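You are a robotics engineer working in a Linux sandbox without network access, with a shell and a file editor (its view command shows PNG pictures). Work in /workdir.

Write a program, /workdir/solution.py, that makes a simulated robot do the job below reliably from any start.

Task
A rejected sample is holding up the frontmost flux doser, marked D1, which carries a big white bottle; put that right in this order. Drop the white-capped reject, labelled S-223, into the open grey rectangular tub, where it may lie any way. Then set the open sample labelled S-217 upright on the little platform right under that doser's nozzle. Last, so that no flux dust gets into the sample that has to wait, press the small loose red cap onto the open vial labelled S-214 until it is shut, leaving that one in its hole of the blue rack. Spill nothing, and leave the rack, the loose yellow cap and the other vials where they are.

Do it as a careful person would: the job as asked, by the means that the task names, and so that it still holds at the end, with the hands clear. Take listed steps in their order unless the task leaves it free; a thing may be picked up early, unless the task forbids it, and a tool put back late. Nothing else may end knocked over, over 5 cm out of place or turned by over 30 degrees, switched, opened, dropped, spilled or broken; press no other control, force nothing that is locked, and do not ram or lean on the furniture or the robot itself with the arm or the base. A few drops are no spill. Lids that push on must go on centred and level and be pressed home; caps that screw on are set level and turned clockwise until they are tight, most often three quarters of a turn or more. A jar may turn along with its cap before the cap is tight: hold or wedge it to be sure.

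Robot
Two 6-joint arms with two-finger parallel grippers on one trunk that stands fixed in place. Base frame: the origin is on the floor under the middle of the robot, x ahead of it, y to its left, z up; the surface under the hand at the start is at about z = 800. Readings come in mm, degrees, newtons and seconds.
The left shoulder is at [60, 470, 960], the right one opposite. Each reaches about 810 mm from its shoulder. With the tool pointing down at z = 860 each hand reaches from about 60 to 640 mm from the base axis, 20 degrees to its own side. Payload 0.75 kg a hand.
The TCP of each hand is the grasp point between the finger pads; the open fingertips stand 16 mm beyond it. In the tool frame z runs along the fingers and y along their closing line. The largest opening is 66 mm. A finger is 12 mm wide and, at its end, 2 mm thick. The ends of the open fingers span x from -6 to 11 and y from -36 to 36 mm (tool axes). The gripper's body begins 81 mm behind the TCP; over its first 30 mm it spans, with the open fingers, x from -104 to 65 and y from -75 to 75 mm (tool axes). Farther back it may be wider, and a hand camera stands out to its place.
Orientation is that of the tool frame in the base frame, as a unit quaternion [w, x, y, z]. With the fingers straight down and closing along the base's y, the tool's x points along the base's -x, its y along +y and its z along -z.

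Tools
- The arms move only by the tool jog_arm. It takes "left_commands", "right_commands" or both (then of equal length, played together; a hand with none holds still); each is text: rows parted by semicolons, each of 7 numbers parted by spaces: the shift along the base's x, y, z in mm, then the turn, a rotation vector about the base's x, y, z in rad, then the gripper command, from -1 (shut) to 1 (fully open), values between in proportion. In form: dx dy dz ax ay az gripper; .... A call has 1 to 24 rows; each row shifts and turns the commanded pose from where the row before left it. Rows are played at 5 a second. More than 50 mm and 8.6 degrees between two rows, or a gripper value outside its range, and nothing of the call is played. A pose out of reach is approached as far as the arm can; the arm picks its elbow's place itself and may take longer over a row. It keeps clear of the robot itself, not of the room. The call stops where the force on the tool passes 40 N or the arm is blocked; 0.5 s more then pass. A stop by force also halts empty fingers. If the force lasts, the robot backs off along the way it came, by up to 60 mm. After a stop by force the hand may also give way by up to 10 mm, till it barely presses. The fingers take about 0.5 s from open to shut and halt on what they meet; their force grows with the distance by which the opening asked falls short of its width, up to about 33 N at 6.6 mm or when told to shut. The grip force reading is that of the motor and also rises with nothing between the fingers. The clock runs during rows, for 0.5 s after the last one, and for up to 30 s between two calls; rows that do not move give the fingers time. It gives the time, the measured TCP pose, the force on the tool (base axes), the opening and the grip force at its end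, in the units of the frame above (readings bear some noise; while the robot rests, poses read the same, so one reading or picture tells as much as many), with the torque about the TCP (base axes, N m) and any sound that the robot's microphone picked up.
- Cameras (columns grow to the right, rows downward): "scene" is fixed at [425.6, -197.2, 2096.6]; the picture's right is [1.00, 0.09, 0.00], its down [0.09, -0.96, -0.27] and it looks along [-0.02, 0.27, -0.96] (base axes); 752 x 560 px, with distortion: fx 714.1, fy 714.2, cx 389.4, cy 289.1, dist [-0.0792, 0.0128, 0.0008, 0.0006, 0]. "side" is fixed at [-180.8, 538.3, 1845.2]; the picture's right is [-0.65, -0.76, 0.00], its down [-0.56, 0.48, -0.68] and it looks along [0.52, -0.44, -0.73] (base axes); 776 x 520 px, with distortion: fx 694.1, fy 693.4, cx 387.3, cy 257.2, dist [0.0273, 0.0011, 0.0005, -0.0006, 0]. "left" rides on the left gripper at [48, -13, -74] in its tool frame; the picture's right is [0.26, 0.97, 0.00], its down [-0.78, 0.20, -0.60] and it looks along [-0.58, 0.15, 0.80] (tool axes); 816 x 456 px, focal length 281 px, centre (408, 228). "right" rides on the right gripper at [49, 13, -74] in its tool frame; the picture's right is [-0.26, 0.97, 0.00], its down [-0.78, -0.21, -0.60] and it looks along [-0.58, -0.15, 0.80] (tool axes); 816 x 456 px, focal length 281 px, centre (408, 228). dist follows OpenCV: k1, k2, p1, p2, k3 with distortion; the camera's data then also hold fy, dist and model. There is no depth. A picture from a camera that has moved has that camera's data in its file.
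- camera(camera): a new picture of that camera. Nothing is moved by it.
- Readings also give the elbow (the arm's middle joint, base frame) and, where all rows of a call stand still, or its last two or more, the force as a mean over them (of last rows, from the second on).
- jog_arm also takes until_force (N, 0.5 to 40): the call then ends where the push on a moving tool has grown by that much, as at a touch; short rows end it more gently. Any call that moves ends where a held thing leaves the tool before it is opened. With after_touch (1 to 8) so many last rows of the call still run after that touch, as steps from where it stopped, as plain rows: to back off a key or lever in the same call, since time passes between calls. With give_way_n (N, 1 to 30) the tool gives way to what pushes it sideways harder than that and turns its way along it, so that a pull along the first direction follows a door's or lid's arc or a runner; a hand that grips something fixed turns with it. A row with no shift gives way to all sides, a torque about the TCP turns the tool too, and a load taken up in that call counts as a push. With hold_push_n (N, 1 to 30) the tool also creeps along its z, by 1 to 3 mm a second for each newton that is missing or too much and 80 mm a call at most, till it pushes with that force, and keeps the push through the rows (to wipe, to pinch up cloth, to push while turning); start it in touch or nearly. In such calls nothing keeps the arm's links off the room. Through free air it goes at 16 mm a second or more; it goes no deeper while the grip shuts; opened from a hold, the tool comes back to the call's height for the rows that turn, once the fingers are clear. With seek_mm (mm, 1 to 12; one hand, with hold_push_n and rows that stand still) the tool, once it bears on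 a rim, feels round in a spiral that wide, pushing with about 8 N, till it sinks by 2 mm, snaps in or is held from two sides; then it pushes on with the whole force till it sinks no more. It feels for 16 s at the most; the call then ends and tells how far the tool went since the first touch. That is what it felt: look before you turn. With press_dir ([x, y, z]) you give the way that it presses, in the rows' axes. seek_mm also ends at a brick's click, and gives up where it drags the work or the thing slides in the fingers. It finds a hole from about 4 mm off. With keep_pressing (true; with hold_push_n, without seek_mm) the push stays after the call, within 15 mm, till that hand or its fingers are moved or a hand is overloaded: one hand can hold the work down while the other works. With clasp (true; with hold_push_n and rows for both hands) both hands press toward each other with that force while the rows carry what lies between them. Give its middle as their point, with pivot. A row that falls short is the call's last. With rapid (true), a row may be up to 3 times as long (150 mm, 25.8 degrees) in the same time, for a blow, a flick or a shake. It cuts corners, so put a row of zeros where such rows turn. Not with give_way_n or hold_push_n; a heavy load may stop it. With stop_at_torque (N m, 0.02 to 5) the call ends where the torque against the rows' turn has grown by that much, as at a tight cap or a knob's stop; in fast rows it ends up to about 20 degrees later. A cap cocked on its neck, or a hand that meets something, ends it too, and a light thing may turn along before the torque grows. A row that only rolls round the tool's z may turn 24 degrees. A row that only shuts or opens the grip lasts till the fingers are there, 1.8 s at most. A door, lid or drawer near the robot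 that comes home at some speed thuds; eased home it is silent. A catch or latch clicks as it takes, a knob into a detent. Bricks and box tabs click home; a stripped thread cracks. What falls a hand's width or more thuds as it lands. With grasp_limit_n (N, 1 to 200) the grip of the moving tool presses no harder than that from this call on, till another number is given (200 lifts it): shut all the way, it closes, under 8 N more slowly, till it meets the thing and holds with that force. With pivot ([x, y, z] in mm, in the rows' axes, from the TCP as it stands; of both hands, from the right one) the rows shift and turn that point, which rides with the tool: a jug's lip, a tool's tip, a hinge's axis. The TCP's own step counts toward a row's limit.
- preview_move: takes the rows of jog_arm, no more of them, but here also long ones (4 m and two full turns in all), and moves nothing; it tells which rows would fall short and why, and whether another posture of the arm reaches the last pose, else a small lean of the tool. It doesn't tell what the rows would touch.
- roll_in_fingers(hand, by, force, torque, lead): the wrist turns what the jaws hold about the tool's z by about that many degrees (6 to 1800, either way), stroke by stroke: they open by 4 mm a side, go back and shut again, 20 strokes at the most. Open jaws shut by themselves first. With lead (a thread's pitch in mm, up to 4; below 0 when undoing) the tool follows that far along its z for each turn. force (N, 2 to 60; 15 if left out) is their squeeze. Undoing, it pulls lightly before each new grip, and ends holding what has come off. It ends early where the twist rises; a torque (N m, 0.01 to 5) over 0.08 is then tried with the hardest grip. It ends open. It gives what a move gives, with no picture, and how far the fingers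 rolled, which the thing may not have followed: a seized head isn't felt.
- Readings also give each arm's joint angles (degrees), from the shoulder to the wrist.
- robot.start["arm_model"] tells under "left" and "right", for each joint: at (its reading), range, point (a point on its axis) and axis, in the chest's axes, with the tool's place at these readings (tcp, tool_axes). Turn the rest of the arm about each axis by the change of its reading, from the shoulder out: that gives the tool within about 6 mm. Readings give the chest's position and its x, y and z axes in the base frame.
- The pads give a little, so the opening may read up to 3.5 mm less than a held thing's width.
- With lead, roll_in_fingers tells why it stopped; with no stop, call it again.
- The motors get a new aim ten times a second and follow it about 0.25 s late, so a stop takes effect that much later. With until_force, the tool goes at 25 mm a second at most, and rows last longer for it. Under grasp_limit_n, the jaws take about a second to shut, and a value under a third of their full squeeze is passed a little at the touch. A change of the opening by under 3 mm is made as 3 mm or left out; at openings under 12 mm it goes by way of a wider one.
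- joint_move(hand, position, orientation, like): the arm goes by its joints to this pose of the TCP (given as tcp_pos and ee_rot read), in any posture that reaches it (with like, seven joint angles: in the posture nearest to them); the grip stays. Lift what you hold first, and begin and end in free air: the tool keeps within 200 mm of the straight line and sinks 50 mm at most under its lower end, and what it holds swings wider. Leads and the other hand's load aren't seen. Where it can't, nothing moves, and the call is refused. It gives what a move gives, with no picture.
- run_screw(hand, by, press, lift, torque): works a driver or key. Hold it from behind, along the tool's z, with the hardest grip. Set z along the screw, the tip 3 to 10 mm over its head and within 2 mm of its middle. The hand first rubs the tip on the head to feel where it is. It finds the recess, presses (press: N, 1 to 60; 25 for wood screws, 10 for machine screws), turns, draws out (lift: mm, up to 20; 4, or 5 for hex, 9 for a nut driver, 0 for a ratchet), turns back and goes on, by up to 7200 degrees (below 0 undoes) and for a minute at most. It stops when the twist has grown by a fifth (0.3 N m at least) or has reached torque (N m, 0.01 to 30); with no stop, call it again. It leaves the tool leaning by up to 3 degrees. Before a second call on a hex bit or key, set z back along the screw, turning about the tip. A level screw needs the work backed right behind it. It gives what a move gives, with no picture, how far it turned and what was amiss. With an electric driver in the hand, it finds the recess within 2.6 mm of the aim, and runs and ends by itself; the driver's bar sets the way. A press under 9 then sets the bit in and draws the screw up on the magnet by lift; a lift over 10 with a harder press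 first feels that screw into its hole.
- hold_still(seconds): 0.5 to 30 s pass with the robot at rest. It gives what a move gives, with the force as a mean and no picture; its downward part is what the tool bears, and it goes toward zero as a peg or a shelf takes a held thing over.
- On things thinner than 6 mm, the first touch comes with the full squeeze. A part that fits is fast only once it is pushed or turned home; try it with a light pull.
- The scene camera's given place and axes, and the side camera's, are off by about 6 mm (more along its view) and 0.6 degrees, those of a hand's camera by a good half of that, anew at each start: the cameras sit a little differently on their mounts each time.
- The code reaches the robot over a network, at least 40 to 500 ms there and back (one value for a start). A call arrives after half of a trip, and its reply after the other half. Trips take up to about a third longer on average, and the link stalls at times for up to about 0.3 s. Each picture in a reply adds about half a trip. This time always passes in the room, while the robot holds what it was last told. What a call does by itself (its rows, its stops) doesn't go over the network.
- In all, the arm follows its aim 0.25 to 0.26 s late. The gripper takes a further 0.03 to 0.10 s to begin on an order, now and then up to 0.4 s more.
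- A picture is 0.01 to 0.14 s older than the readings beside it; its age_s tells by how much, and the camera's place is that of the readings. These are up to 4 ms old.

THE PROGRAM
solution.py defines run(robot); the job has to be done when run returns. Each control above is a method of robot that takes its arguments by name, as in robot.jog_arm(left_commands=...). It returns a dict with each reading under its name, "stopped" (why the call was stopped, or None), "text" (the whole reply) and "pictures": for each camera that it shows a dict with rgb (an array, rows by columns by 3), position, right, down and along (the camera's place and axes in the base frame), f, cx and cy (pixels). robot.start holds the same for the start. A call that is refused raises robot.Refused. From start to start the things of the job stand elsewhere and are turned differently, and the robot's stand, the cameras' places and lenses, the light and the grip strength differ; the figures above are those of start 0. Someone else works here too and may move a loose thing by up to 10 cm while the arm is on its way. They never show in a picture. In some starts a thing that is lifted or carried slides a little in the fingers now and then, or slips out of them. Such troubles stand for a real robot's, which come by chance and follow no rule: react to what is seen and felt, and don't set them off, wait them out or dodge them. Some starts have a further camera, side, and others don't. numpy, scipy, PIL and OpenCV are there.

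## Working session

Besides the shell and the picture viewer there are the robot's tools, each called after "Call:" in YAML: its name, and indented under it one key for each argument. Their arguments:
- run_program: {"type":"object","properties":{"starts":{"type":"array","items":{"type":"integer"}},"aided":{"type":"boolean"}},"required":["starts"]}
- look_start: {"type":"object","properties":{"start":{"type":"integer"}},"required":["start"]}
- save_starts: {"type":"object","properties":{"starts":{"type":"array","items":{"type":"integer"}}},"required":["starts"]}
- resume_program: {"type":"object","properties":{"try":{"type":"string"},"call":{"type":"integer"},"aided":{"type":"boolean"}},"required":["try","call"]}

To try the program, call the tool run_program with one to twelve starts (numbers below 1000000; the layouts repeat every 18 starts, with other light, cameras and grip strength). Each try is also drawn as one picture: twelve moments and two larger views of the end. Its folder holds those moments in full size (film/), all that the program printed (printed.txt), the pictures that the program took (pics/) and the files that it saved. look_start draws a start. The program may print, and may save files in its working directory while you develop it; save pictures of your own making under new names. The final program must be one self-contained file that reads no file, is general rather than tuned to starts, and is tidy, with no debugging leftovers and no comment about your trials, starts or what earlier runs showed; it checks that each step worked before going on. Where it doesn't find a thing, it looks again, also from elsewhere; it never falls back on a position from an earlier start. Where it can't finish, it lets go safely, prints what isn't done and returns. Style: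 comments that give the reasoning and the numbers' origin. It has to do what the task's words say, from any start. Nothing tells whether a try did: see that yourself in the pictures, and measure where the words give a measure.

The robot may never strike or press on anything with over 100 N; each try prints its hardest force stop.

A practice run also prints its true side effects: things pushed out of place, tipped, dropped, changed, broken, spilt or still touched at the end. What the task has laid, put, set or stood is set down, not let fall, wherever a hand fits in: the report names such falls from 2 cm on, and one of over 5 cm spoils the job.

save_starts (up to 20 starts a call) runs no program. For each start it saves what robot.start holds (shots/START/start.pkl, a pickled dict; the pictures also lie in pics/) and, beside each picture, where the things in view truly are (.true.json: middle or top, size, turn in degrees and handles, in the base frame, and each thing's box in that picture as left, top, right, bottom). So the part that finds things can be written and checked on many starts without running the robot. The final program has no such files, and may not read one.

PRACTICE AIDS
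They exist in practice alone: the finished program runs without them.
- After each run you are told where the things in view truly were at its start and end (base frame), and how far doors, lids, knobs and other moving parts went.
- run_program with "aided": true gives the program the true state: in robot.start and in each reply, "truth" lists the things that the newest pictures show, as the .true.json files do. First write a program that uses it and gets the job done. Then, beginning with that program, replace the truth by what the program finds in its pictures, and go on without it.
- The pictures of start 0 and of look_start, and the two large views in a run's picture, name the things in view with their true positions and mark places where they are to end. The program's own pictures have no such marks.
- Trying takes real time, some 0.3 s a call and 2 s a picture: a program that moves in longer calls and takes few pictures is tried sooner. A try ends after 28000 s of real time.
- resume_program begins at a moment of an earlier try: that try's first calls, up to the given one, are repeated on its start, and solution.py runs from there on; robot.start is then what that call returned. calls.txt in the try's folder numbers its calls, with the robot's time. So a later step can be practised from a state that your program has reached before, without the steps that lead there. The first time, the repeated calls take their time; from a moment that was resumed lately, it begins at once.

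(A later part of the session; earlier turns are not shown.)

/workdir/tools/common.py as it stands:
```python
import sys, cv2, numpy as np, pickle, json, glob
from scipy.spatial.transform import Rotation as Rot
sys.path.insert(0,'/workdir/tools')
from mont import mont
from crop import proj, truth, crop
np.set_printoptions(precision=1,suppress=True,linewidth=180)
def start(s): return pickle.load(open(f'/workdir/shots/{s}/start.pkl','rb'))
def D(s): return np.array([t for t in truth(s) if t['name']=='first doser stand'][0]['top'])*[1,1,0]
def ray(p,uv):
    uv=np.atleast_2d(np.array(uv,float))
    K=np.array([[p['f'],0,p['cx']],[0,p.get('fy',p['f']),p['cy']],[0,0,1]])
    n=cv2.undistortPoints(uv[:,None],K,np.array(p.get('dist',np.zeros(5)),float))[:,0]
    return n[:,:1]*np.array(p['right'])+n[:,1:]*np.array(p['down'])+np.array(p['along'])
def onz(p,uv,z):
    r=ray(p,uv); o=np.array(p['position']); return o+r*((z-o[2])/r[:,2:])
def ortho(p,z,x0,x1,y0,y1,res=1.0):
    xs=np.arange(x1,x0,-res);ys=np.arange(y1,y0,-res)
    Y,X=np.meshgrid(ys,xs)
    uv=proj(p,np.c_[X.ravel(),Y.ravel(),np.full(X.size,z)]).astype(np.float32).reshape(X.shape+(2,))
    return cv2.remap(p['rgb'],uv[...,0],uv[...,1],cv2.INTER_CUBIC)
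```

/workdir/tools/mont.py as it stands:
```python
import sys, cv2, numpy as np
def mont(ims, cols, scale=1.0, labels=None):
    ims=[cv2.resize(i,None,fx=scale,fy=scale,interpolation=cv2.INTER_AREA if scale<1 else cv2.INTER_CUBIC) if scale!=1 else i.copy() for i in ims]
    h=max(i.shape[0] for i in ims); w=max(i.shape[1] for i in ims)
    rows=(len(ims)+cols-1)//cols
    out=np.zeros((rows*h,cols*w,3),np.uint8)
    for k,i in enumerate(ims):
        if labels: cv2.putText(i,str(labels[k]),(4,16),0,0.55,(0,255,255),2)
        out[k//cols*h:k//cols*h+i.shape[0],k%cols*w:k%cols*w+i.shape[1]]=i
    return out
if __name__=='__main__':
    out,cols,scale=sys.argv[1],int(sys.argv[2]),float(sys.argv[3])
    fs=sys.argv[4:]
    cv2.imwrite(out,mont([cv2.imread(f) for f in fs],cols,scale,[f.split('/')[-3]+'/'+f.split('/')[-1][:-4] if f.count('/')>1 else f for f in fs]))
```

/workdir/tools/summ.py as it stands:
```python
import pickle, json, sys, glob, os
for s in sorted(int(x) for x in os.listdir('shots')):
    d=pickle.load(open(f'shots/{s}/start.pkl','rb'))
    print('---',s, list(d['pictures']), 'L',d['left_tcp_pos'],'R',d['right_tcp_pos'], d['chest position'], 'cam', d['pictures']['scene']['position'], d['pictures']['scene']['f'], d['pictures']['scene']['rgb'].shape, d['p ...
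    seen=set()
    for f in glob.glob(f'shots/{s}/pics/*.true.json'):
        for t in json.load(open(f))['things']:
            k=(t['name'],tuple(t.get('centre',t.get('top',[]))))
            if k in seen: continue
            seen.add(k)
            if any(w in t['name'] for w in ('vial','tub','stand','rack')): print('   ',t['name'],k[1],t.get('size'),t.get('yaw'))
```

View /workdir/view/a.png

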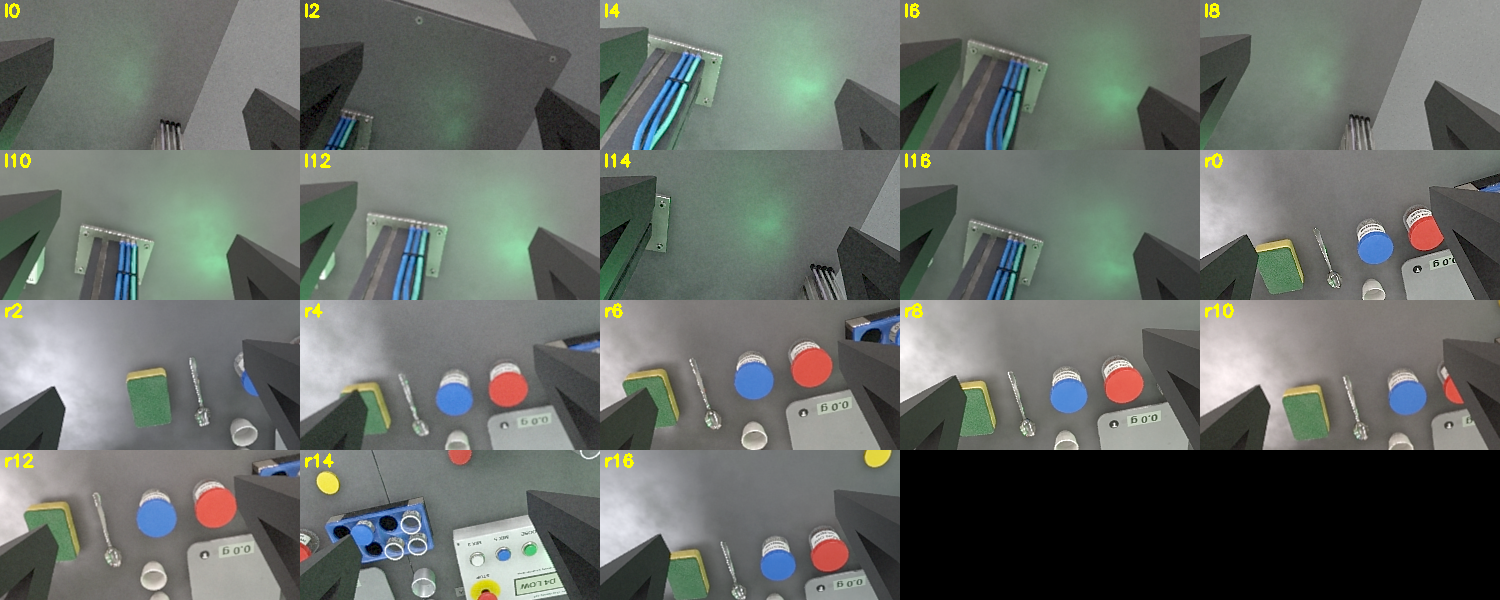

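```bash
cd /workdir; cat > tools/kin.py <<'E'
import numpy as np
from scipy.spatial.transform import Rotation as Rot
np.set_printoptions(precision=2,suppress=True,linewidth=200)
def rx(a): c,s=np.cos(a),np.sin(a); return np.array([[1,0,0],[0,c,-s],[0,s,c]])
def ry(a): c,s=np.cos(a),np.sin(a); return np.array([[c,0,s],[0,1,0],[-s,0,c]])
def rz(a): c,s=np.cos(a),np.sin(a); return np.array([[c,-s,0],[s,c,0],[0,0,1]])
T=ry(np.pi/2)
SH={'left':np.array([60,470,960.]),'right':np.array([60,-470,960.])}
L1,L2,L3,OFF=305.85,300.0,199.7,np.radians(11.23)
def fk(h,q):
    Z=rz(q[0]);e=SH[h]+Z@ry(q[1]+OFF)@[0,0,L1];F=Z@ry(q[1]+q[2]-np.pi/2);w=e+F[:,0]*L2
    R=F@rx(q[3])@ry(q[4])@rx(q[5])@T
    return w+R[:,2]*L3,R
def ik(h,p,R,flip=1):
    w=p-R[:,2]*L3-SH[h];d=np.linalg.norm(w);az=np.arctan2(w[1],w[0]);lean=np.arctan2(np.hypot(w[0],w[1]),w[2])
    q1=lean-np.arccos((L1**2+d*d-L2**2)/(2*L1*d))-OFF
    q2=np.pi-np.arccos((L1**2+L2**2-d*d)/(2*L1*L2))+OFF
    M=(rz(az)@ry(q1+q2-np.pi/2)).T@R@T.T
    q4=flip*np.arccos(np.clip(M[0,0],-1,1))
    return np.array([az,q1,q2,np.arctan2(flip*M[1,0],-flip*M[2,0]),q4,np.arctan2(flip*M[0,1],flip*M[0,2])])
def tool(az,pitch): return rz(np.radians(az))@ry(np.radians(pitch))@T
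def joints(r,h):
    s=-1 if h=='left' else 1; q=np.radians(r[h+'_joint angles']); return q[[0,1,3,4,5,6]]*[s,1,1,s,1,s]
def pose(r,h):
    q=r[h+'_ee_rot']; return np.array(r[h+'_tcp_pos']),Rot.from_quat(q[1:]+q[:1]).as_matrix()
E
cat tools/kin.py > solution.py; cat >> solution.py <<'E'
def run(robot):
    cmd={'left':(np.array([300,470,1160.]),tool(0,90)),'right':(np.array([300,-470,1160.]),tool(0,90))}
    def go(h,p1,R1,n=None,tag=''):
        p,R=cmd[h];d=np.array(p1)-p;w=Rot.from_matrix(R1@R.T).as_rotvec();n=n or int(max(np.linalg.norm(d)/30,np.linalg.norm(w)/0.1))+1
        row=' '.join('%.5f'%v for v in np.r_[d/n,w/n])+' 1'
        r=robot.jog_arm(**{h+'_commands':';'.join([row]*n)}); cmd[h]=(np.array(p1,float),R1)
        qc=ik(h,*cmd[h]);qm=ik(h,*pose(r,h))
        print(tag,np.degrees(qm),'lag',np.degrees(qc-qm),'dp',pose(r,h)[0]-p1,r[h+'_wrist_force'],r['stopped'])
        return r
    def sweep(h):
        q=ik(h,*cmd[h]); print('sweep',cmd[h][0],np.degrees(q))
        st=np.radians([-.3,-.6,-.6,.6,.6,.6])
        for k in list(range(1,9))+list(range(7,-1,-1)):
            r=go(h,*fk(h,q+k*st),tag='%d'%k)
        print(np.degrees(joints(r,h)))
    go('left',[300,250,1160],tool(-30,90))
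    go('left',[480,160,1100],tool(10,50))
    go('left',[600,240,1050],tool(25,20))
    sweep('left')
    r=robot.camera(camera='left'); print([t for t in r['truth'] if 'vial' in t['name']])
    go('left',[480,160,1100],tool(10,50))
    go('left',[300,300,1100],tool(-20,50))
    go('left',[260,200,900],tool(-10,20))
    sweep('left')
    r=robot.camera(camera='left')
    go('right',[400,-200,1000],tool(30,90))
    go('right',[400,-200,920],tool(30,90))
    sweep('right')
    r=robot.camera(camera='right')
E
```

```text
(no output)
```

Call:
run_program:
  starts: [9]
  aided: true

```text
start 9: the program ran to its end; ended at 63 s after 59 calls; force stops 0; side effects: none; picture: runs/003_start9/film.png
truly, at the start (base frame, mm): rejected sample vial middle [706.0, 320.0, 1026.0], turned -90.0 degrees; reject tub middle [381.0, 31.0, 856.0], turned 42.0 degrees; sample vial middle [294.0, 177.0, 831.0], turned -43.0 degrees; first doser stand top [706.0, 320.0, 995.0], turned -90.0 degrees; sample vial middle [423.0, -172.0, 835.0], turned -90.0 degrees; front mixer cup middle [481.0, 433.0, 1206.0], turned to 0.0 degrees (shut 0.0, open 360.0); front mixer clamp middle [471.0, 434.0, 1268.0], turned to 0.0 degrees (shut 0.0, open 155.0); front clamp shoe middle [471.0, 453.0, 1273.0], slid to -0.0 (shut 0.0, open 4.0); jar lid middle [437.0, -475.0, 859.0], turned -90.0 degrees; jar lid middle [437.0, -390.0, 859.0], turned -90.0 degrees; limestone jar middle [437.0, -475.0, 831.0], turned -90.0 degrees; iron ore jar middle [437.0, -390.0, 831.0], turned -90.0 degrees; vial cap middle [423.0, -256.0, 865.0], turned -90.0 degrees; vial cap middle [350.0, -300.0, 804.0], turned -90.0 degrees; dosed sample vial middle [423.0, -256.0, 835.0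], turned -90.0 degrees; sample spoon middle [472.0, -565.0, 807.0], turned 0.0 degrees
truly, at the end (base frame, mm): rejected sample vial middle [706.0, 320.0, 1026.0], turned -90.0 degrees; reject tub middle [381.0, 31.0, 856.0], turned 42.0 degrees; sample vial middle [294.0, 177.0, 831.0], turned -43.0 degrees; first doser stand top [706.0, 320.0, 995.0], turned -90.0 degrees; sample vial middle [423.0, -172.0, 835.0], turned -90.0 degrees; vial cap middle [423.0, -256.0, 865.0], turned -90.0 degrees; dosed sample vial middle [423.0, -256.0, 835.0], turned -90.0 degrees; blank vial middle [465.0, -214.0, 835.0], turned -90.0 degrees; small vial rack middle [444.0, -235.0, 821.0], turned -90.0 degrees; blank vial middle [465.0, -172.0, 835.0], turned -90.0 degrees; vial cap middle [350.0, -300.0, 804.0], turned -90.0 degrees; vial cap middle [350.0, -70.0, 804.0], turned -90.0 degrees; rear mixer button middle [529.0, -74.0, 856.0], slid to -0.0 (shut 0.0, open 4.0); jar lid middle [437.0, -390.0, 859.0], turned -90.0 degrees; steel sample cup middle [572.0, -190.0, 820.0], turned -90.0 degrees; iron ore jar middle [437.0, -390.0, 831.0], turned -90.0 degrees
truly, parts that move: front mixer cup turns from 0 (shut) to 360 (open) degrees: 0 at the start, 0 to 0 on the way, 0 at the end; front mixer clamp turns from 0 (shut) to 155 (open) degrees: 0 at the start, 0 to 0 on the way, 0 at the end; front clamp shoe slides from 0 (shut) to 4 (open) mm: -0 at the start, -0 to -0 on the way, -0 at the end; reset switch turns from 0 (shut) to 60 (open) degrees: 60 at the start, 60 to 60 on the way, 60 at the end; extraction switch turns from 0 (shut) to 60 (open) degrees: 60 at the start, 60 to 60 on the way, 60 at the end; doser dial turns from 0 (shut) to 135 (open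) degrees: 0 at the start, 0 to 0 on the way, 0 at the end; grams dial turns from 0 (shut) to 100 (open) degrees: 0 at the start, 0 to 0 on the way, 0 at the end; main switch turns from 0 (shut) to 90 (open) degrees: 90 at the start, 90 to 90 on the way, 90 at the end
02 -0.7   0.23] dp [-1.1 -1.7  1.9] [-1.7, -1.2, 4.5] None
[ -86.8   11.4  144.7   94.1   67.  -154.8]
 [38.03 15.27 81.83 -0.26 83.76  8.26] lag [ 0.43 -0.07 -0.48  0.26 -0.31  0.19] dp [ 0.2 -5.1 -3. ] [-11.6, -9.5, -3.8] None
 [38.34 18.74 91.51 -0.38 69.78  8.34] lag [ 0.12  0.08  0.16  0.38 -0.27  0.11] dp [ 1.3 -1.7  1.4] [2.2, 1.1, 4.9] None
sweep [ 400. -200.  920.] [38.45 18.82 91.68 -0.   69.5   8.45]
1 [38.28 18.74 91.7   0.21 69.73  8.67] lag [-0.13 -0.52 -0.63  0.39  0.38  0.39] dp [-1.64 -1.66 -7.02] [-3.3, -3.3, -2.1] None
2 [38.02 18.71 91.47  0.79 70.38  9.37] lag [-0.16 -1.09 -0.99  0.41  0.33  0.28] dp [ -3.57  -2.94 -13.19] [-5.4, -1.9, -6.1] None
3 [37.76 18.71 90.96  1.38 71.   10.  ] lag [-0.2  -1.69 -1.09  0.42  0.3   0.25] dp [ -4.31  -3.14 -18.32] [0.2, 0.6, -10.0] None
4 [37.43 18.2  90.66  1.94 71.32 10.68] lag [-0.18 -1.78 -1.39  0.46  0.58  0.18] dp [ -4.34  -3.57 -20.6 ] [0.2, 1.6, -8.8] None
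5 [37.11 17.73 89.81  2.76 72.16 11.31] lag [-0.15 -1.91 -1.14  0.24  0.35  0.14] dp [ -4.07  -2.61 -20.43] [1.2, 1.2, -9.3] None
6 [36.81 17.07 89.39  3.16 72.43 11.51] lag [-0.15 -1.85 -1.32  0.44  0.67  0.54] dp [ -3.19  -2.78 -21.  ] [1.4, 2.1, -8.1] None
7 [36.53 16.59 88.54  3.86 73.06 12.26] lag [-0.18 -1.97 -1.07  0.34  0.65  0.39] dp [ -2.29  -1.47 -20.72] [1.0, 1.1, -9.1] None
8 [36.16 16.09 87.99  4.54 73.66 13.04] lag [-0.1  -2.07 -1.11  0.26  0.64  0.21] dp [ -1.99  -1.58 -21.78] [1.1, 1.9, -9.7] None
7 [36.16 15.99 88.13  4.24 73.25 12.99] lag [ 0.2  -1.37 -0.66 -0.04  0.45 -0.34] dp [ -0.19  -1.87 -13.92] [12.1, 7.9, 1.0] None
6 [36.5  16.05 88.29  3.47 73.02 12.12] lag [ 0.15 -0.83 -0.21  0.13  0.08 -0.06] dp [ 0.41 -1.68 -7.5 ] [5.7, 3.0, 1.7] None
5 [36.93 16.08 88.87  2.93 72.65 11.85] lag [ 0.03 -0.26 -0.19  0.07 -0.14 -0.4 ] dp [-0.87 -1.21 -3.03] [5.8, 3.3, 5.7] None
4 [37.18 16.03 89.74  2.1  71.7  11.13] lag [ 0.07  0.39 -0.46  0.3   0.2  -0.28] dp [-0.24 -2.17  0.6 ] [1.1, 0.5, 5.9] None
3 [37.23 16.73 90.1   1.88 71.26 10.28] lag [ 0.32  0.29 -0.22 -0.08  0.05 -0.03] dp [ 0.69 -2.24  1.08] [2.4, 0.7, 6.9] None
2 [37.54 17.29 90.65  1.26 70.78  9.6 ] lag [ 0.31  0.33 -0.18 -0.06 -0.08  0.06] dp [ 0.53 -2.34  1.61] [2.3, 1.6, 6.3] None
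1 [37.91 17.84 91.44  0.54 69.88  8.77] lag [ 0.24  0.38 -0.36  0.06  0.23  0.29] dp [ 0.56 -2.16  1.08] [-1.6, -1.2, 3.7] None
0 [38.23 18.38 91.94 -0.1  69.47  8.46] lag [ 0.23  0.44 -0.26  0.1   0.04 -0.01] dp [ 0.5 -2.2  2. ] [2.5, 0.2, 6.4] None
[38.2 18.4 91.9  0.  69.6  8.3]
```

```bash
cd /workdir; head -44 runs/003_start9/printed.txt | cut -c1-900 | sed 's/  */ /g'; ls runs/003_start9/pics;  python3 tools/mont.py view/a.png 2 0.9 runs/003_start9/pics/0[1-9]*.png
```

```text
 [-42.24 -3.22 74.8 0.05 108.84 -12.43] lag [-0.27 -0.19 -0.18 -0.05 -0.04 -0.08] dp [ 1.3 1.1 -2. ] [-7.4, 7.9, -10.7] None
 [-48.48 17.11 68.91 34.45 74.75 -61.63] lag [-0.06 -0.18 -0.29 0.32 -0.71 -0.56] dp [-1.7 2. -4.8] [-9.8, 11.8, -5.3] None
 [-40.02 28.34 77.28 74.81 61.92 -96.87] lag [ 0.12 -0.49 0.15 0.39 -0.26 -0.17] dp [-0.4 -1.1 -4.8] [-0.6, -1.3, 5.1] None
sweep [ 600. 240. 1050.] [-39.9 27.85 77.44 75.2 61.66 -97.04]
1 [-40.05 28.32 77.38 75.46 62.16 -96.65] lag [-0.16 -1.07 -0.55 0.34 0.1 0.21] dp [ 0.69 0.86 -15.01] [-5.6, 7.4, -2.5] None
2 [-40.46 28.39 76.77 76. 63.04 -96.37] lag [-0.04 -1.74 -0.53 0.4 -0.18 0.53] dp [ 0.9 -0.33 -21.53] [-4.5, 5.6, -4.7] None
3 [-40.57 28.41 76.37 76.74 63.34 -95.68] lag [-0.23 -2.36 -0.74 0.26 0.12 0.44] dp [ 3.04 -0.18 -28.64] [-0.6, 2.8, -6.5] None
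4 [-41.07 28.3 75.68 77.65 64.21 -95.24] lag [-0.03 -2.85 -0.64 -0.04 -0.15 0.6 ] dp [ 3.49 -2.3 -31.74] [1.7, 0.5, -7.6] None
5 [-41.48 27.78 74.94 78.11 64.93 -94.5 ] lag [ 0.08 -2.93 -0.5 0.09 -0.27 0.46] dp [ 3.56 -3.77 -31.93] [2.0, 0.8, -7.8] None
6 [-41.81 27.18 73.93 78.35 65.48 -93.69] lag [ 0.11 -2.92 -0.1 0.45 -0.22 0.25] dp [ 4.25 -5.21 -30.3 ] [1.6, -0.3, -6.7] None
7 [-42.02 26.56 73.43 79.14 65.97 -92.99] lag [ 0.02 -2.91 -0.19 0.26 -0.11 0.16] dp [ 5.26 -5.03 -30.14] [1.6, 0.0, -6.9] None
8 [-42.35 25.89 72.98 79.72 66.49 -92.68] lag [ 0.05 -2.84 -0.34 0.29 -0.03 0.44] dp [ 5.37 -5.71 -30.44] [1.7, 0.2, -7.6] None
7 [-42.27 25.87 72.85 79.41 66.55 -92.7 ] lag [ 0.27 -2.22 0.38 -0. -0.69 -0.13] dp [ 2.96 -4.93 -18.74] [-1.9, 0.1, -3.6] None
6 [-42. 25.83 73.46 78.9 65.62 -93.22] lag [ 0.3 -1.58 0.37 -0.09 -0.36 -0.22] dp [ 1.95 -4.81 -12.5 ] [0.0, -1.7, 0.4] None
5 [-41.67 25.81 74.14 78.14 65.07 -94.02] lag [ 0.27 -0.96 0.3 0.06 -0.41 -0.01] dp [ 0.46 -3.17 -7.43] [3.2, -4.9, 5.1] None
4 [-41.53 25.93 74.89 77.88 64.79 -94.77] lag [ 0.43 -0.47 0.14 -0.27 -0.73 0.13] dp [-1.51 -2.6 -2.64] [1.1, -2.3, 5.0] None
3 [-41.2 26.27 75.82 77.41 64.24 -95.48] lag [ 0.4 -0.22 -0.18 -0.41 -0.78 0.24] dp [-2.26 -1.28 -1.84] [0.2, -3.2, 4.7] None
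2 [-40.78 26.79 76.3 76.6 63.21 -95.72] lag [ 0.28 -0.14 -0.06 -0.2 -0.35 -0.12] dp [-1.3 -1.53 -1.03] [-1.2, -1.8, 4.9] None
1 [-40.38 27.52 76.62 75.92 62.6 -96.23] lag [ 0.18 -0.26 0.22 -0.12 -0.34 -0.21] dp [-0.31 -1.24 -0.71] [-0.2, -1.6, 4.9] None
0 [-40.19 28.06 77.76 75.69 62.02 -97.38] lag [ 0.29 -0.2 -0.32 -0.49 -0.36 0.35] dp [-1.5 -1.2 -2.5] [0.7, -2.2, 4.4] None
[-40.2 28. 77.8 75.6 62. -97.2]
[{'name': 'rejected sample vial', 'centre': [706.0, 320.0, 1026.0], 'size': [32.0, 31.0, 62.0], 'yaw': -90.0, 'tilt': 0, 'foot_top_z': [995.0, 1057.0]}, {'name': 'sample vial', 'centre': [294.0, 177.0, 831.0], 'size': [32.0, 31.0, 62.0], 'yaw': -43.0, 'tilt': 0, 'foot_top_z': [800.0, 862.0]}, {'name': 'sample vial', 'centre': [423.0, -172.0, 835.0], 'size': [32.0, 31.0, 62.0], 'yaw': -90.0, 'tilt': 0, 'foot_top_z': [804.0, 866.0]}, {'name': 'vial cap', 'centre': [706.0, 320.0, 1056.0], 'size': [37.0, 36.0, 8.0], 'yaw': -90.0, 'tilt': 0, 'foot_top_z': [1052.0, 1060.0]}]
 [-48.54 19.07 69.8 35.41 73.34 -62.91] lag [-0. -2.15 -1.18 -0.64 0.71 0.72] dp [ 3.8 -2.2 -24.8] [1.9, 0.7, -8.0] None
 [-46.63 -34.26 122.65 20.35 57.33 -32.32] lag [ 0.06 -1.3 0.18 -0.41 0.14 0.32] dp [ 3.3 -2.4 -4.6] [5.5, -7.9, 5.1] None
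 [ -86.37 10.86 145.49 93.74 66.04 -154.58] lag [ 0.03 0.34 -0.52 0.32 0.22 -0.02] dp [-0.6 3.3 -0.9] [1.0, 8.1, 5.0] None
sweep [260. 200. 900.] [ -86.34 11.2 144.97 94.06 66.26 -154.6 ]
1 [ -86.48 11.3 144.76 94.84 66.84 -154.55] lag [-0.16 -0.71 -0.39 -0.18 0.02 0.55] dp [ 0.53 2.95 -4.52] [1.7, 7.8, 2.7] None
2 [ -87. 11.1 144.2 94.96 67.47 -153.58] lag [ 0.06 -1.1 -0.43 0.3 -0. 0.17] dp [-0.43 4.11 -7.32] [1.2, 4.4, -3.6] None
3 [ -87.08 10.93 143.68 95.86 67.91 -152.83] lag [-0.16 -1.53 -0.51 -0. 0.15 0.03] dp [ 0.42 4.39 -9.98] [0.5, -0.8, -9.2] None
4 [ -87.18 10.58 143.12 96.54 68.57 -152.63] lag [-0.35 -1.78 -0.55 -0.08 0.09 0.43] dp [ 1.48 5.07 -11.3 ] [2.1, 1.8, -8.7] None
5 [ -87.51 9.94 142.4 96.82 69.08 -151.7 ] lag [-0.33 -1.75 -0.43 0.25 0.18 0.09] dp [ 1.44 4.74 -11.68] [1.6, 2.1, -9.8] None
6 [ -87.77 9.46 142.13 97.99 69.91 -151.83] lag [-0.37 -1.87 -0.76 -0.33 -0.05 0.83] dp [ 1.7 5.11 -12.1 ] [1.0, 2.1, -9.8] None
7 [ -88.22 8.6 141.77 98.49 70.32 -151.15] lag [-0.22 -1.6 -1. -0.23 0.15 0.74] dp [ 0.76 5.47 -12.47] [1.7, 0.0, -9.8] None
8 [ -88.69 7.91 140.89 98.47 71.02 -150.16] lag [-0.05 -1.52 -0.71 0.39 0.04 0.36] dp [ 0.31 4.9 -11.88] [2.3, 1.6, -9.0] None
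7 [ -88.63 7.9 140.81 98.03 70.93 -150.41] lag [ 0.19 -0.91 -0.04 0.23 -0.47 0.01] dp [-0.44 1.07 -4.17] [-2.0, -4.0, -2.8] None
6 [ -88.36 7.85 141.52 97.72 70.25 -150.85] lag [ 0.23 -0.26 -0.14 -0.06 -0.39 -0.15] dp [-0.8 0.51 -0.7 ] [-1.5, -4.0, 0.4] None
5 [ -88.15 8.4 141.78 97.01 69.99 -151.77] lag [ 0.32 -0.2 0.19 0.05 -0.73 0.17] dp [-0.76 -0.76 1.62] [-1.6, -1.3, 5.0] None
4 [ -88.12 8.86 142.55 96.47 69.4 -152.58] lag [ 0.58 -0.07 0.03 -0. -0.74 0.38] dp [-2.12 -1.03 1.9 ] [-0.9, -1.7, 5.1] None
3 [ -87.79 9.68 143. 95.65 68.89 -153.09] lag [ 0.55 -0.29 0.18 0.21 -0.83 0.28] dp [-1.68 -0.91 1.22] [-2.8, -2.0, 5.2] None
2 [ -87.47 10.03 143.77 94.91 68.05 -153.53] lag [ 0.53 -0.03 0. 0.35 -0.59 0.13] dp [-1.83 0.01 1.08] [-0.5, 0.4, 4.3] None
1 [ -87.19 10.94 144.23 94.75 67.8 -154.33] lag [ 0.55 -0.35 0.14 -0.09 -0.93 0.33] dp [-1.47 -1.45 1.58] [-2.5, -2.6, 5.6] None
0 [ -86.78 11.35 144.77 94.08 66.96 -154.83] lag [ 0.44 -0.16 0.2 -0.02 -0.7 0.23] dp [-1.1 -1.7 1.9] [-1.7, -1.2, 4.5] None
[ -86.8 11.4 144.7 94.1 67. -154.8]
 [38.03 15.27 81.83 -0.26 83.76 8.26] lag [ 0.43 -0.07 -0.48 0.26 -0.31 0.19] dp [ 0.2 -5.1 -3. ] [-11.6, -9.5, -3.8] None
000_left.json
000_left.png
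000_right.json
000_right.png
000_scene.json
000_scene.png
000_side.json
000_side.png
024_left.json
024_left.png
047_left.json
047_left.png
069_right.json
069_right.png
```

View /workdir/view/a.png

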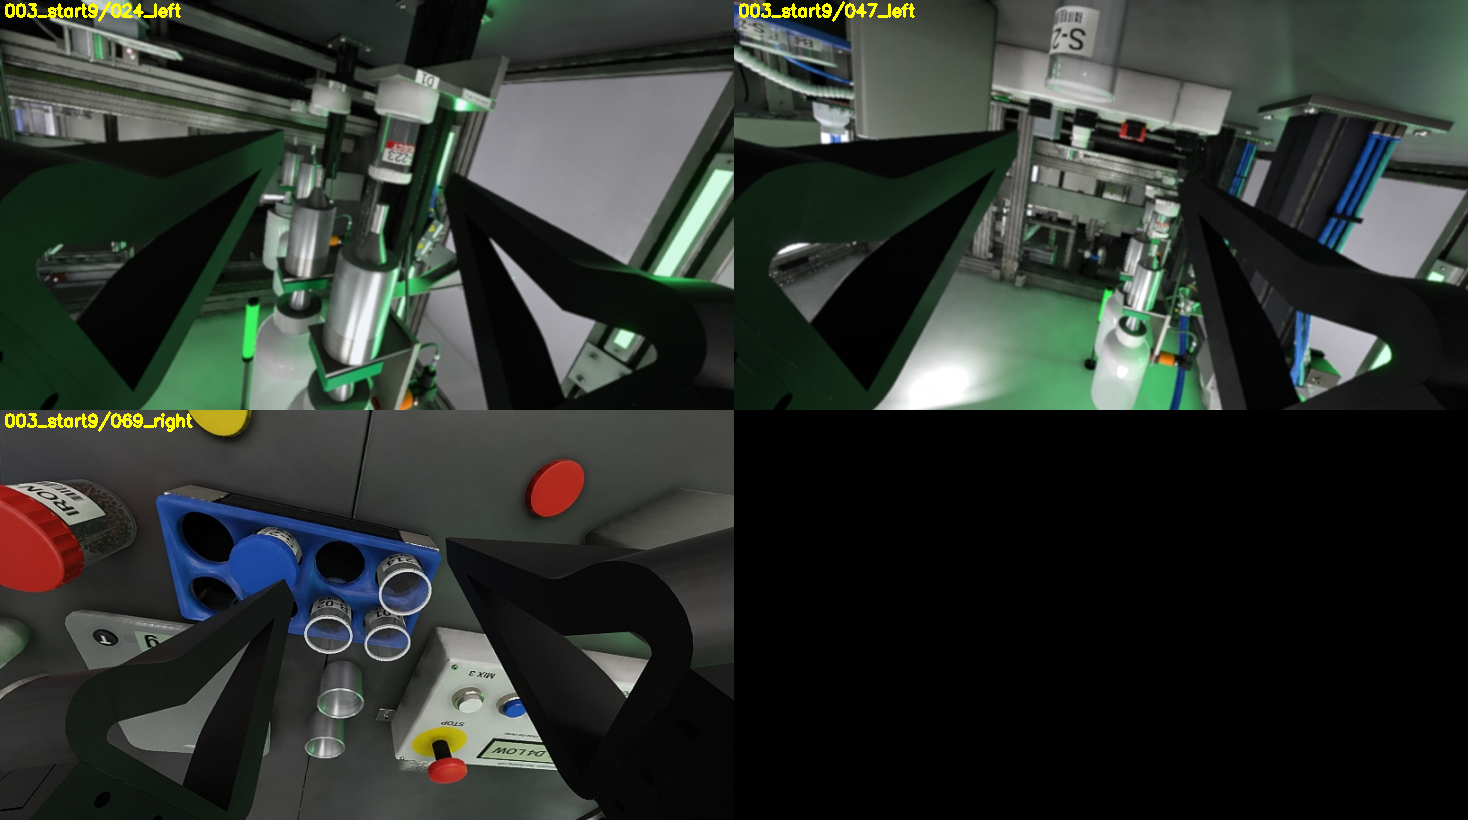

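```bash
cd /workdir; cat > tools/manh.py <<'E'
import sys; sys.path.insert(0,'/workdir/tools')
from common import *
def load(f):
    p=json.load(open(f[:-4]+'.json')); p={k:(np.array(v) if isinstance(v,list) else v) for k,v in p.items()}
    p['rgb']=cv2.imread(f)[...,::-1].copy(); return p
def axes(p):
    u,_,v=np.linalg.svd(np.c_[p['right'],p['down'],p['along']]); return u@v
def manh(p,show=False):
    g=cv2.cvtColor(p['rgb'],cv2.COLOR_RGB2GRAY); g=(np.sqrt(g/255.)*255).astype(np.uint8)
    L=cv2.createLineSegmentDetector(cv2.LSD_REFINE_STD,0.8).detect(g)[0][:,0]
    ln=np.hypot(L[:,2]-L[:,0],L[:,3]-L[:,1]);L=L[ln>18];ln=ln[ln>18]
    R=axes(p)
    a=np.c_[(L[:,:2]-[p['cx']-.5,p['cy']-.5])/p['f'],np.ones(len(L))]@R.T;b=np.c_[(L[:,2:]-[p['cx']-.5,p['cy']-.5])/p['f'],np.ones(len(L))]@R.T
    n=np.cross(a,b);n/=np.linalg.norm(n,axis=1)[:,None]
    sig=np.hypot(0.45/ln,0.002)
    w=np.minimum(ln,80)
    g1=np.radians(np.arange(-7.5,7.6,1.25));G=np.stack(np.meshgrid(g1,g1,g1),-1).reshape(-1,3)
    M=Rot.from_rotvec(G).as_matrix()
    e=np.abs(np.einsum('gij,nj->gni',M,n)).min(2)
    sc=(w*np.exp(-.5*(e/np.hypot(sig,.012))**2)).sum(1)
    C=M[sc.argmax()]
    for s in(.012,.008,.004,.002,0,0,0):
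        m=n@C.T;k=np.abs(m).argmin(1);r=m[np.arange(len(m)),k];J=np.cross(m,np.eye(3)[k]);sg=np.hypot(sig,s)
        W=1/sg**2/(1+(r/sg/1.5)**2)**2
        H=(J*W[:,None]).T@J+np.eye(3)/.05**2
        C=Rot.from_rotvec(-np.linalg.solve(H,(J*W[:,None]).T@r+Rot.from_matrix(C).as_rotvec()/.05**2)).as_matrix()@C
    if show:
        im=p['rgb'][...,::-1].copy()
        for l,kk,ok in zip(L,k,np.abs(r)<2*sg): cv2.line(im,tuple(l[:2].astype(int)),tuple(l[2:].astype(int)),[(0,0,255),(0,255,0),(255,128,0)][kk] if ok else (0,255,255),1)
        return C,im
    return C,np.degrees(np.sqrt(np.diag(np.linalg.inv(H))))
def upright(p,C,az,f=800,size=(700,700),el=0):
    R=C@axes(p); a=np.radians(az); e=np.radians(el)
    fw=np.array([np.cos(a)*np.cos(e),np.sin(a)*np.cos(e),np.sin(e)]);rt=np.array([np.sin(a),-np.cos(a),0]);V=np.c_[rt,np.cross(fw,rt),fw]
    K=np.array([[p['f'],0,p['cx']-.5],[0,p['f'],p['cy']-.5],[0,0,1]]);K2=np.array([[f,0,size[0]/2],[0,f,size[1]/2],[0,0,1]])
    return cv2.warpPerspective(p['rgb'][...,::-1],K@R.T@V@np.linalg.inv(K2),size,flags=cv2.INTER_CUBIC|cv2.WARP_INVERSE_MAP)
if __name__=='__main__':
    from pnp import pnp
    for s in range(18):
        d=start(s);p=d['pictures']['right']
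        x,n,e=pnp(p,json.load(open(f'shots/{s}/pics/000_right.true.json'))['things'])
        C,sd=manh(p);C2,sd2=manh(d['pictures']['left']); print(s,n,np.degrees(x[3:]),np.degrees(Rot.from_matrix(C).as_rotvec()),sd*10,'left',np.degrees(Rot.from_matrix(C2).as_rotvec()),sd2*10)
    ims=[]
    for f in ['runs/002_start9/pics/018_left.png']+sorted(glob.glob('runs/003_start9/pics/0[1-9]*.png')):
        p=load(f);C,sd=manh(p);print(f,np.degrees(Rot.from_matrix(C).as_rotvec()),sd*10);ims.append(manh(p,1)[1])
    p=load('runs/002_start9/pics/018_left.png');C,_=manh(p);print(p['position'])
    cv2.imwrite('view/b.png',upright(p,C,31,1200,(700,900),12))
    cv2.imwrite('view/a.png',mont(ims,2,.8))
E
python3 tools/manh.py
```

```text
0 6 [ 4.8 -2.  -0.8] [ 5.5 -2.8 -0.4] [0.9 1.3 1. ] left [-0.6 -0.1 -1.3] [1.  1.9 1. ]
1 3 [3.1 0.8 1.4] [3.9 1.1 1.9] [1.1 1.1 1.2] left [-1.4 -2.3 -1. ] [0.9 2.  0.9]
2 3 [2.4 2.  0.4] [3.1 1.  0.3] [1.  1.2 1.1] left [ 1.1 -0.4  1.2] [1.1 2.  0.8]
3 5 [ 1.3 -0.1 -2.2] [ 2.3 -0.9 -1.7] [1.  1.3 1. ] left [ 1.6 -0.7  0.3] [1.  1.5 1.1]
4 5 [-3.8  0.4  0.3] [-3.1 -0.7  0.6] [1.1 0.8 1.4] left [-3.2 -0.  -0.3] [1.  1.6 1.3]
5 6 [1.3 1.2 1.3] [1.5 0.9 1.5] [1.4 1.2 1.2] left [-0.3 -4.   3.6] [0.8 1.5 1.1]
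6 6 [3.  1.8 2.2] [3.3 1.3 2.2] [1.2 1.3 1.2] left [-2.5  0.2  2. ] [1.1 1.7 1.3]
7 4 [-0.3 -1.1  1.2] [-0.4 -1.5  1. ] [0.9 1.4 1. ] left [-0.7  0.5 -0.2] [1.1 1.9 1.2]
8 4 [0.3 0.2 2.1] [0.9 0.3 2.3] [1.  1.1 1.1] left [ 2.4 -0.2 -0.8] [0.9 1.9 1.4]
9 6 [ 2.6  1.3 -1.1] [ 3.3  1.3 -0.6] [1.2 1.4 1. ] left [-0.1 -1.1 -2.1] [1.  1.4 1. ]
10 6 [0.3 1.4 0.2] [0.7 1.  0.3] [1.  1.2 1.1] left [1.4 0.1 0.1] [1.  1.6 1.1]
11 6 [0.2 0.1 1. ] [ 1.1 -0.5  1. ] [1.  1.  1.3] left [-1.7  0.  -1.7] [1.1 1.6 1. ]
12 5 [0.4 1.2 4.4] [1.  0.9 4.7] [1.2 1.4 1.4] left [-1.   4.  -4.8] [1.  1.6 1.1]
13 5 [-1.   2.   1.1] [-0.2  0.5  1.1] [1.  1.5 0.8] left [ 4.3  0.6 -1. ] [1.1 1.9 1.2]
14 5 [2.4 2.9 2.8] [2.8 2.8 2.9] [1.2 1.6 0.8] left [ 2.   0.6 -1.7] [1.  1.6 1.3]
15 4 [ 1.8 -0.6 -3.3] [ 2.5 -0.9 -2.8] [1.  1.3 1.1] left [-0.6  0.1 -1.4] [0.9 1.1 0.9]
16 4 [-0.9  0.7  1.6] [-0.1 -0.4  1.4] [1.  1.1 1.1] left [-3.7  0.6  1.6] [1.  1.5 1. ]
17 4 [1.1 3.3 0.5] [1.7 2.  0.3] [1.1 1.2 0.8] left [-0.4  0.5 -0.2] [1.1 1.9 1.2]
runs/002_start9/pics/018_left.png [ 1.5  0.9 -1.9] [0.5 0.6 1.6]
runs/003_start9/pics/024_left.png [ 1.5  0.8 -1.9] [0.5 0.6 1.7]
runs/003_start9/pics/047_left.png [ 2.5  0.4 -1.2] [0.6 0.9 2.4]
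runs/003_start9/pics/069_right.png [ 1.9  3.1 -2.7] [1.6 1.8 0.9]
[ 525.2  211.  1026.5]
```

View /workdir/view/a.png

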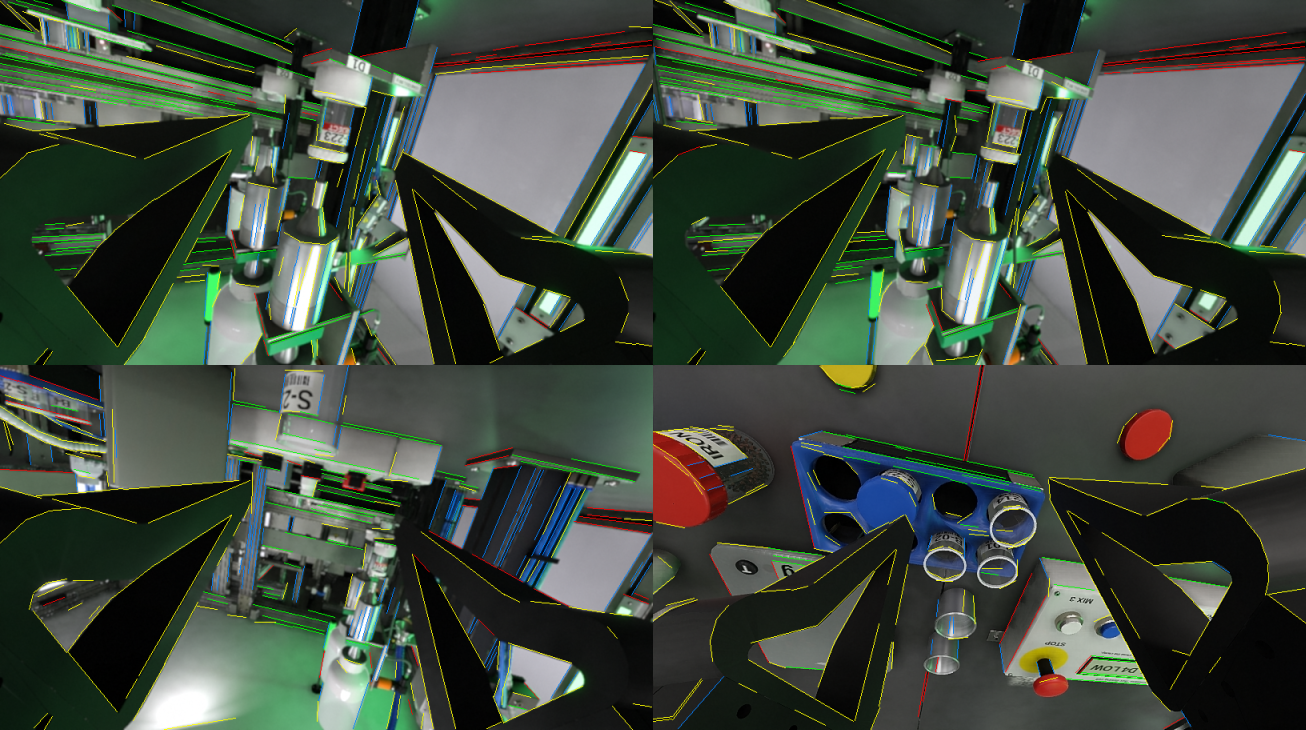

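View /workdir/view/b.png

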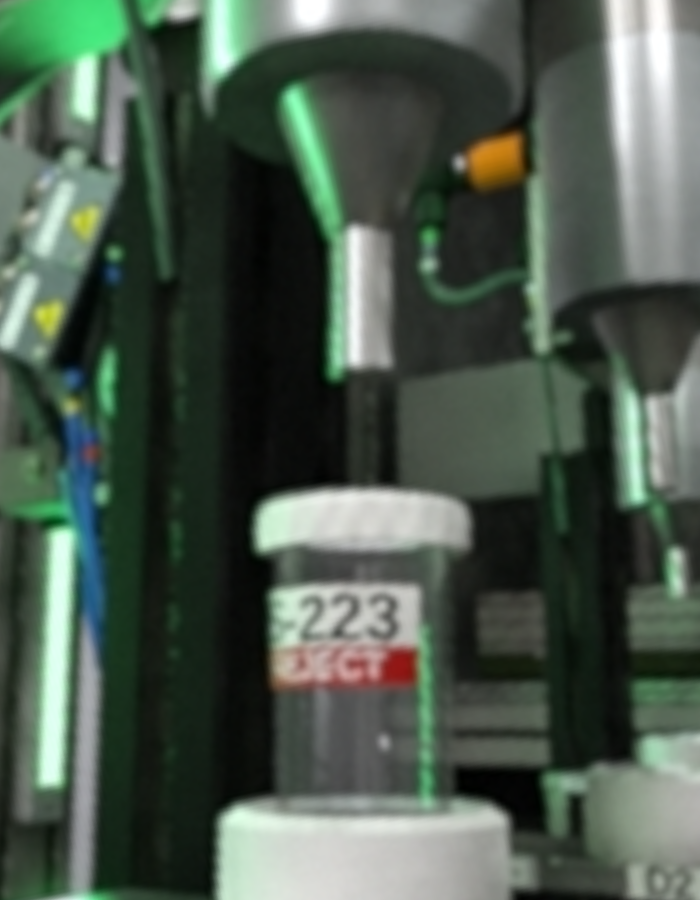

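Call:
save_starts:
  starts: [18,19,20,21,22,23,24,25,26,27,28,29,30,31,32,33,34,35,36,37]

```text
shots/18: start.pkl, pics/000_scene.true.json, pics/000_right.true.json, pics/000_left.true.json, pics/000_side.true.json
shots/19: start.pkl, pics/000_scene.true.json, pics/000_right.true.json, pics/000_left.true.json, pics/000_side.true.json
shots/20: start.pkl, pics/000_scene.true.json, pics/000_right.true.json, pics/000_left.true.json, pics/000_side.true.json
shots/21: start.pkl, pics/000_scene.true.json, pics/000_right.true.json, pics/000_left.true.json, pics/000_side.true.json
shots/22: start.pkl, pics/000_scene.true.json, pics/000_right.true.json, pics/000_left.true.json, pics/000_side.true.json
shots/23: start.pkl, pics/000_scene.true.json, pics/000_right.true.json, pics/000_left.true.json, pics/000_side.true.json
shots/24: start.pkl, pics/000_scene.true.json, pics/000_right.true.json, pics/000_left.true.json, pics/000_side.true.json
shots/25: start.pkl, pics/000_scene.true.json, pics/000_right.true.json, pics/000_left.true.json, pics/000_side.true.json
shots/26: start.pkl, pics/000_scene.true.json, pics/000_right.true.json, pics/000_left.true.json, pics/000_side.true.json
shots/27: start.pkl, pics/000_scene.true.json, pics/000_right.true.json, pics/000_left.true.json, pics/000_side.true.json
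shots/28: start.pkl, pics/000_scene.true.json, pics/000_right.true.json, pics/000_left.true.json, pics/000_side.true.json
shots/29: start.pkl, pics/000_scene.true.json, pics/000_right.true.json, pics/000_left.true.json, pics/000_side.true.json
shots/30: start.pkl, pics/000_scene.true.json, pics/000_right.true.json, pics/000_left.true.json, pics/000_side.true.json
shots/31: start.pkl, pics/000_scene.true.json, pics/000_right.true.json, pics/000_left.true.json, pics/000_side.true.json
shots/32: start.pkl, pics/000_scene.true.json, pics/000_right.true.json, pics/000_left.true.json, pics/000_side.true.json
shots/33: start.pkl, pics/000_scene.true.json, pics/000_right.true.json, pics/000_left.true.json, pics/000_side.true.json
shots/34: start.pkl, pics/000_scene.true.json, pics/000_right.true.json, pics/000_left.true.json, pics/000_side.true.json
shots/35: start.pkl, pics/000_scene.true.json, pics/000_right.true.json, pics/000_left.true.json, pics/000_side.true.json
shots/36: start.pkl, pics/000_scene.true.json, pics/000_right.true.json, pics/000_left.true.json, pics/000_side.true.json
shots/37: start.pkl, pics/000_scene.true.json, pics/000_right.true.json, pics/000_left.true.json, pics/000_side.true.json
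```

Call:
save_starts:
  starts: [38,39,40,41,42,43,44,45,46,47,48,49,50,51,52,53,54,55,56,57]

```text
shots/38: start.pkl, pics/000_scene.true.json, pics/000_right.true.json, pics/000_left.true.json, pics/000_side.true.json
shots/39: start.pkl, pics/000_scene.true.json, pics/000_right.true.json, pics/000_left.true.json, pics/000_side.true.json
shots/40: start.pkl, pics/000_scene.true.json, pics/000_right.true.json, pics/000_left.true.json, pics/000_side.true.json
shots/41: start.pkl, pics/000_scene.true.json, pics/000_right.true.json, pics/000_left.true.json, pics/000_side.true.json
shots/42: start.pkl, pics/000_scene.true.json, pics/000_right.true.json, pics/000_left.true.json, pics/000_side.true.json
shots/43: start.pkl, pics/000_scene.true.json, pics/000_right.true.json, pics/000_left.true.json, pics/000_side.true.json
shots/44: start.pkl, pics/000_scene.true.json, pics/000_right.true.json, pics/000_left.true.json, pics/000_side.true.json
shots/45: start.pkl, pics/000_scene.true.json, pics/000_right.true.json, pics/000_left.true.json, pics/000_side.true.json
shots/46: start.pkl, pics/000_scene.true.json, pics/000_right.true.json, pics/000_left.true.json, pics/000_side.true.json
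shots/47: start.pkl, pics/000_scene.true.json, pics/000_right.true.json, pics/000_left.true.json, pics/000_side.true.json
shots/48: start.pkl, pics/000_scene.true.json, pics/000_right.true.json, pics/000_left.true.json, pics/000_side.true.json
shots/49: start.pkl, pics/000_scene.true.json, pics/000_right.true.json, pics/000_left.true.json, pics/000_side.true.json
shots/50: start.pkl, pics/000_scene.true.json, pics/000_right.true.json, pics/000_left.true.json, pics/000_side.true.json
shots/51: start.pkl, pics/000_scene.true.json, pics/000_right.true.json, pics/000_left.true.json, pics/000_side.true.json
shots/52: start.pkl, pics/000_scene.true.json, pics/000_right.true.json, pics/000_left.true.json, pics/000_side.true.json
shots/53: start.pkl, pics/000_scene.true.json, pics/000_right.true.json, pics/000_left.true.json, pics/000_side.true.json
shots/54: start.pkl, pics/000_scene.true.json, pics/000_right.true.json, pics/000_left.true.json, pics/000_side.true.json
shots/55: start.pkl, pics/000_scene.true.json, pics/000_right.true.json, pics/000_left.true.json, pics/000_side.true.json
shots/56: start.pkl, pics/000_scene.true.json, pics/000_right.true.json, pics/000_left.true.json, pics/000_side.true.json
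shots/57: start.pkl, pics/000_scene.true.json, pics/000_right.true.json, pics/000_left.true.json, pics/000_side.true.json
```

```bash
cd /workdir; python3 tools/summ.py | grep -A3 -E '^--- (18|19|20|36|37|38|54) ' | cut -c1-230; cat > /tmp/t.py <<'E'
import sys; sys.path.insert(0,'/workdir/tools')
from common import *
ims=[];lab=[]
for s in (1,19,37,2,20,38,4,22,40,11,29,47,14,32,50,17,35,53,13,31,49):
    p=start(s)['pictures']['scene'];d=D(s)
    o=ortho(p,862,d[0]-540,d[0]-120,d[1]-680,d[1]+60,1.4)[...,::-1].copy()
    ims.append(o);lab.append(s)
cv2.imwrite('view/a.png',mont(ims[:18],3,1,lab))
E
python3 /tmp/t.py
```

```text
--- 18 ['scene', 'right', 'left', 'side'] L [230.4, 672.0, 1208.8] R [300.6, -470.3, 1158.8] [-0.0, -0.1, 960.1] cam [ 444.2 -153.2 2108.1] 714.1 (560, 752, 3) 280.6 (456, 816, 3)
    rejected sample vial (706.0, 320.0, 1026.0) [32.0, 31.0, 62.0] -90.0
    reject tub (361.0, 139.0, 856.0) [85.0, 70.0, 112.0] 121.0
    sample vial (330.0, 223.0, 831.0) [32.0, 31.0, 62.0] -90.0
--
--- 19 ['scene', 'right', 'left', 'side'] L [205.6, 698.4, 1205.8] R [300.6, -470.2, 1158.6] [-0.1, 0.1, 959.9] cam [ 435.5 -230.5 2107.4] 714.1 (560, 752, 3) 280.6 (456, 816, 3)
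    rejected sample vial (706.0, 420.0, 1026.0) [32.0, 31.0, 62.0] -90.0
    reject tub (363.0, 189.0, 856.0) [85.0, 70.0, 112.0] -55.0
    sample vial (464.0, 293.0, 831.0) [32.0, 31.0, 62.0] 20.0
--
--- 20 ['scene', 'right', 'left', 'side'] L [309.9, 319.1, 1209.8] R [300.6, -469.9, 1158.8] [-0.0, -0.1, 960.0] cam [ 498.5  104.3 2131.3] 714.1 (560, 752, 3) 280.6 (456, 816, 3)
    rejected sample vial (756.0, 470.0, 1026.0) [32.0, 31.0, 62.0] -90.0
    reject tub (424.0, 351.0, 856.0) [85.0, 70.0, 112.0] 29.0
    sample vial (428.0, 266.0, 831.0) [32.0, 31.0, 62.0] -106.0
--
--- 36 ['scene', 'right', 'left', 'side'] L [300.5, 470.5, 1158.4] R [300.2, -470.3, 1158.7] [0.0, -0.1, 959.8] cam [ 171.7  171.6 2001. ] 692.2 (560, 752, 3) 280.6 (456, 816, 3)
    rejected sample vial (706.0, 320.0, 1026.0) [32.0, 31.0, 62.0] -90.0
    reject tub (361.0, 139.0, 856.0) [85.0, 70.0, 112.0] 121.0
    sample vial (330.0, 223.0, 831.0) [32.0, 31.0, 62.0] -90.0
--
--- 37 ['scene', 'right', 'left', 'side'] L [306.6, 285.2, 1209.8] R [300.4, -470.1, 1158.5] [0.1, -0.0, 959.9] cam [  16.7  -24.  2036.9] 613.1 (560, 752, 3) 280.6 (456, 816, 3)
    rejected sample vial (706.0, 420.0, 1026.0) [32.0, 31.0, 62.0] -90.0
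    reject tub (363.0, 189.0, 856.0) [85.0, 70.0, 112.0] -55.0
    sample vial (464.0, 293.0, 831.0) [32.0, 31.0, 62.0] 20.0
--
--- 38 ['scene', 'right', 'left', 'side'] L [179.6, 712.1, 1202.6] R [300.8, -470.1, 1158.9] [0.1, -0.0, 960.1] cam [ 333.9  272.2 2188.7] 714.1 (560, 752, 3) 280.6 (456, 816, 3)
    rejected sample vial (756.0, 470.0, 1026.0) [32.0, 31.0, 62.0] -90.0
    reject tub (424.0, 351.0, 856.0) [85.0, 70.0, 112.0] 29.0
    sample vial (428.0, 266.0, 831.0) [32.0, 31.0, 62.0] -106.0
--
--- 54 ['scene', 'right', 'left', 'side'] L [300.4, 470.6, 1158.5] R [300.4, -470.4, 1158.4] [-0.2, 0.2, 960.1] cam [ 274.  -197.5 2015. ] 667.2 (560, 752, 3) 280.6 (456, 816, 3)
    rejected sample vial (706.0, 320.0, 1026.0) [32.0, 31.0, 62.0] -90.0
    reject tub (361.0, 139.0, 856.0) [85.0, 70.0, 112.0] 121.0
    sample vial (330.0, 223.0, 831.0) [32.0, 31.0, 62.0] -90.0
```

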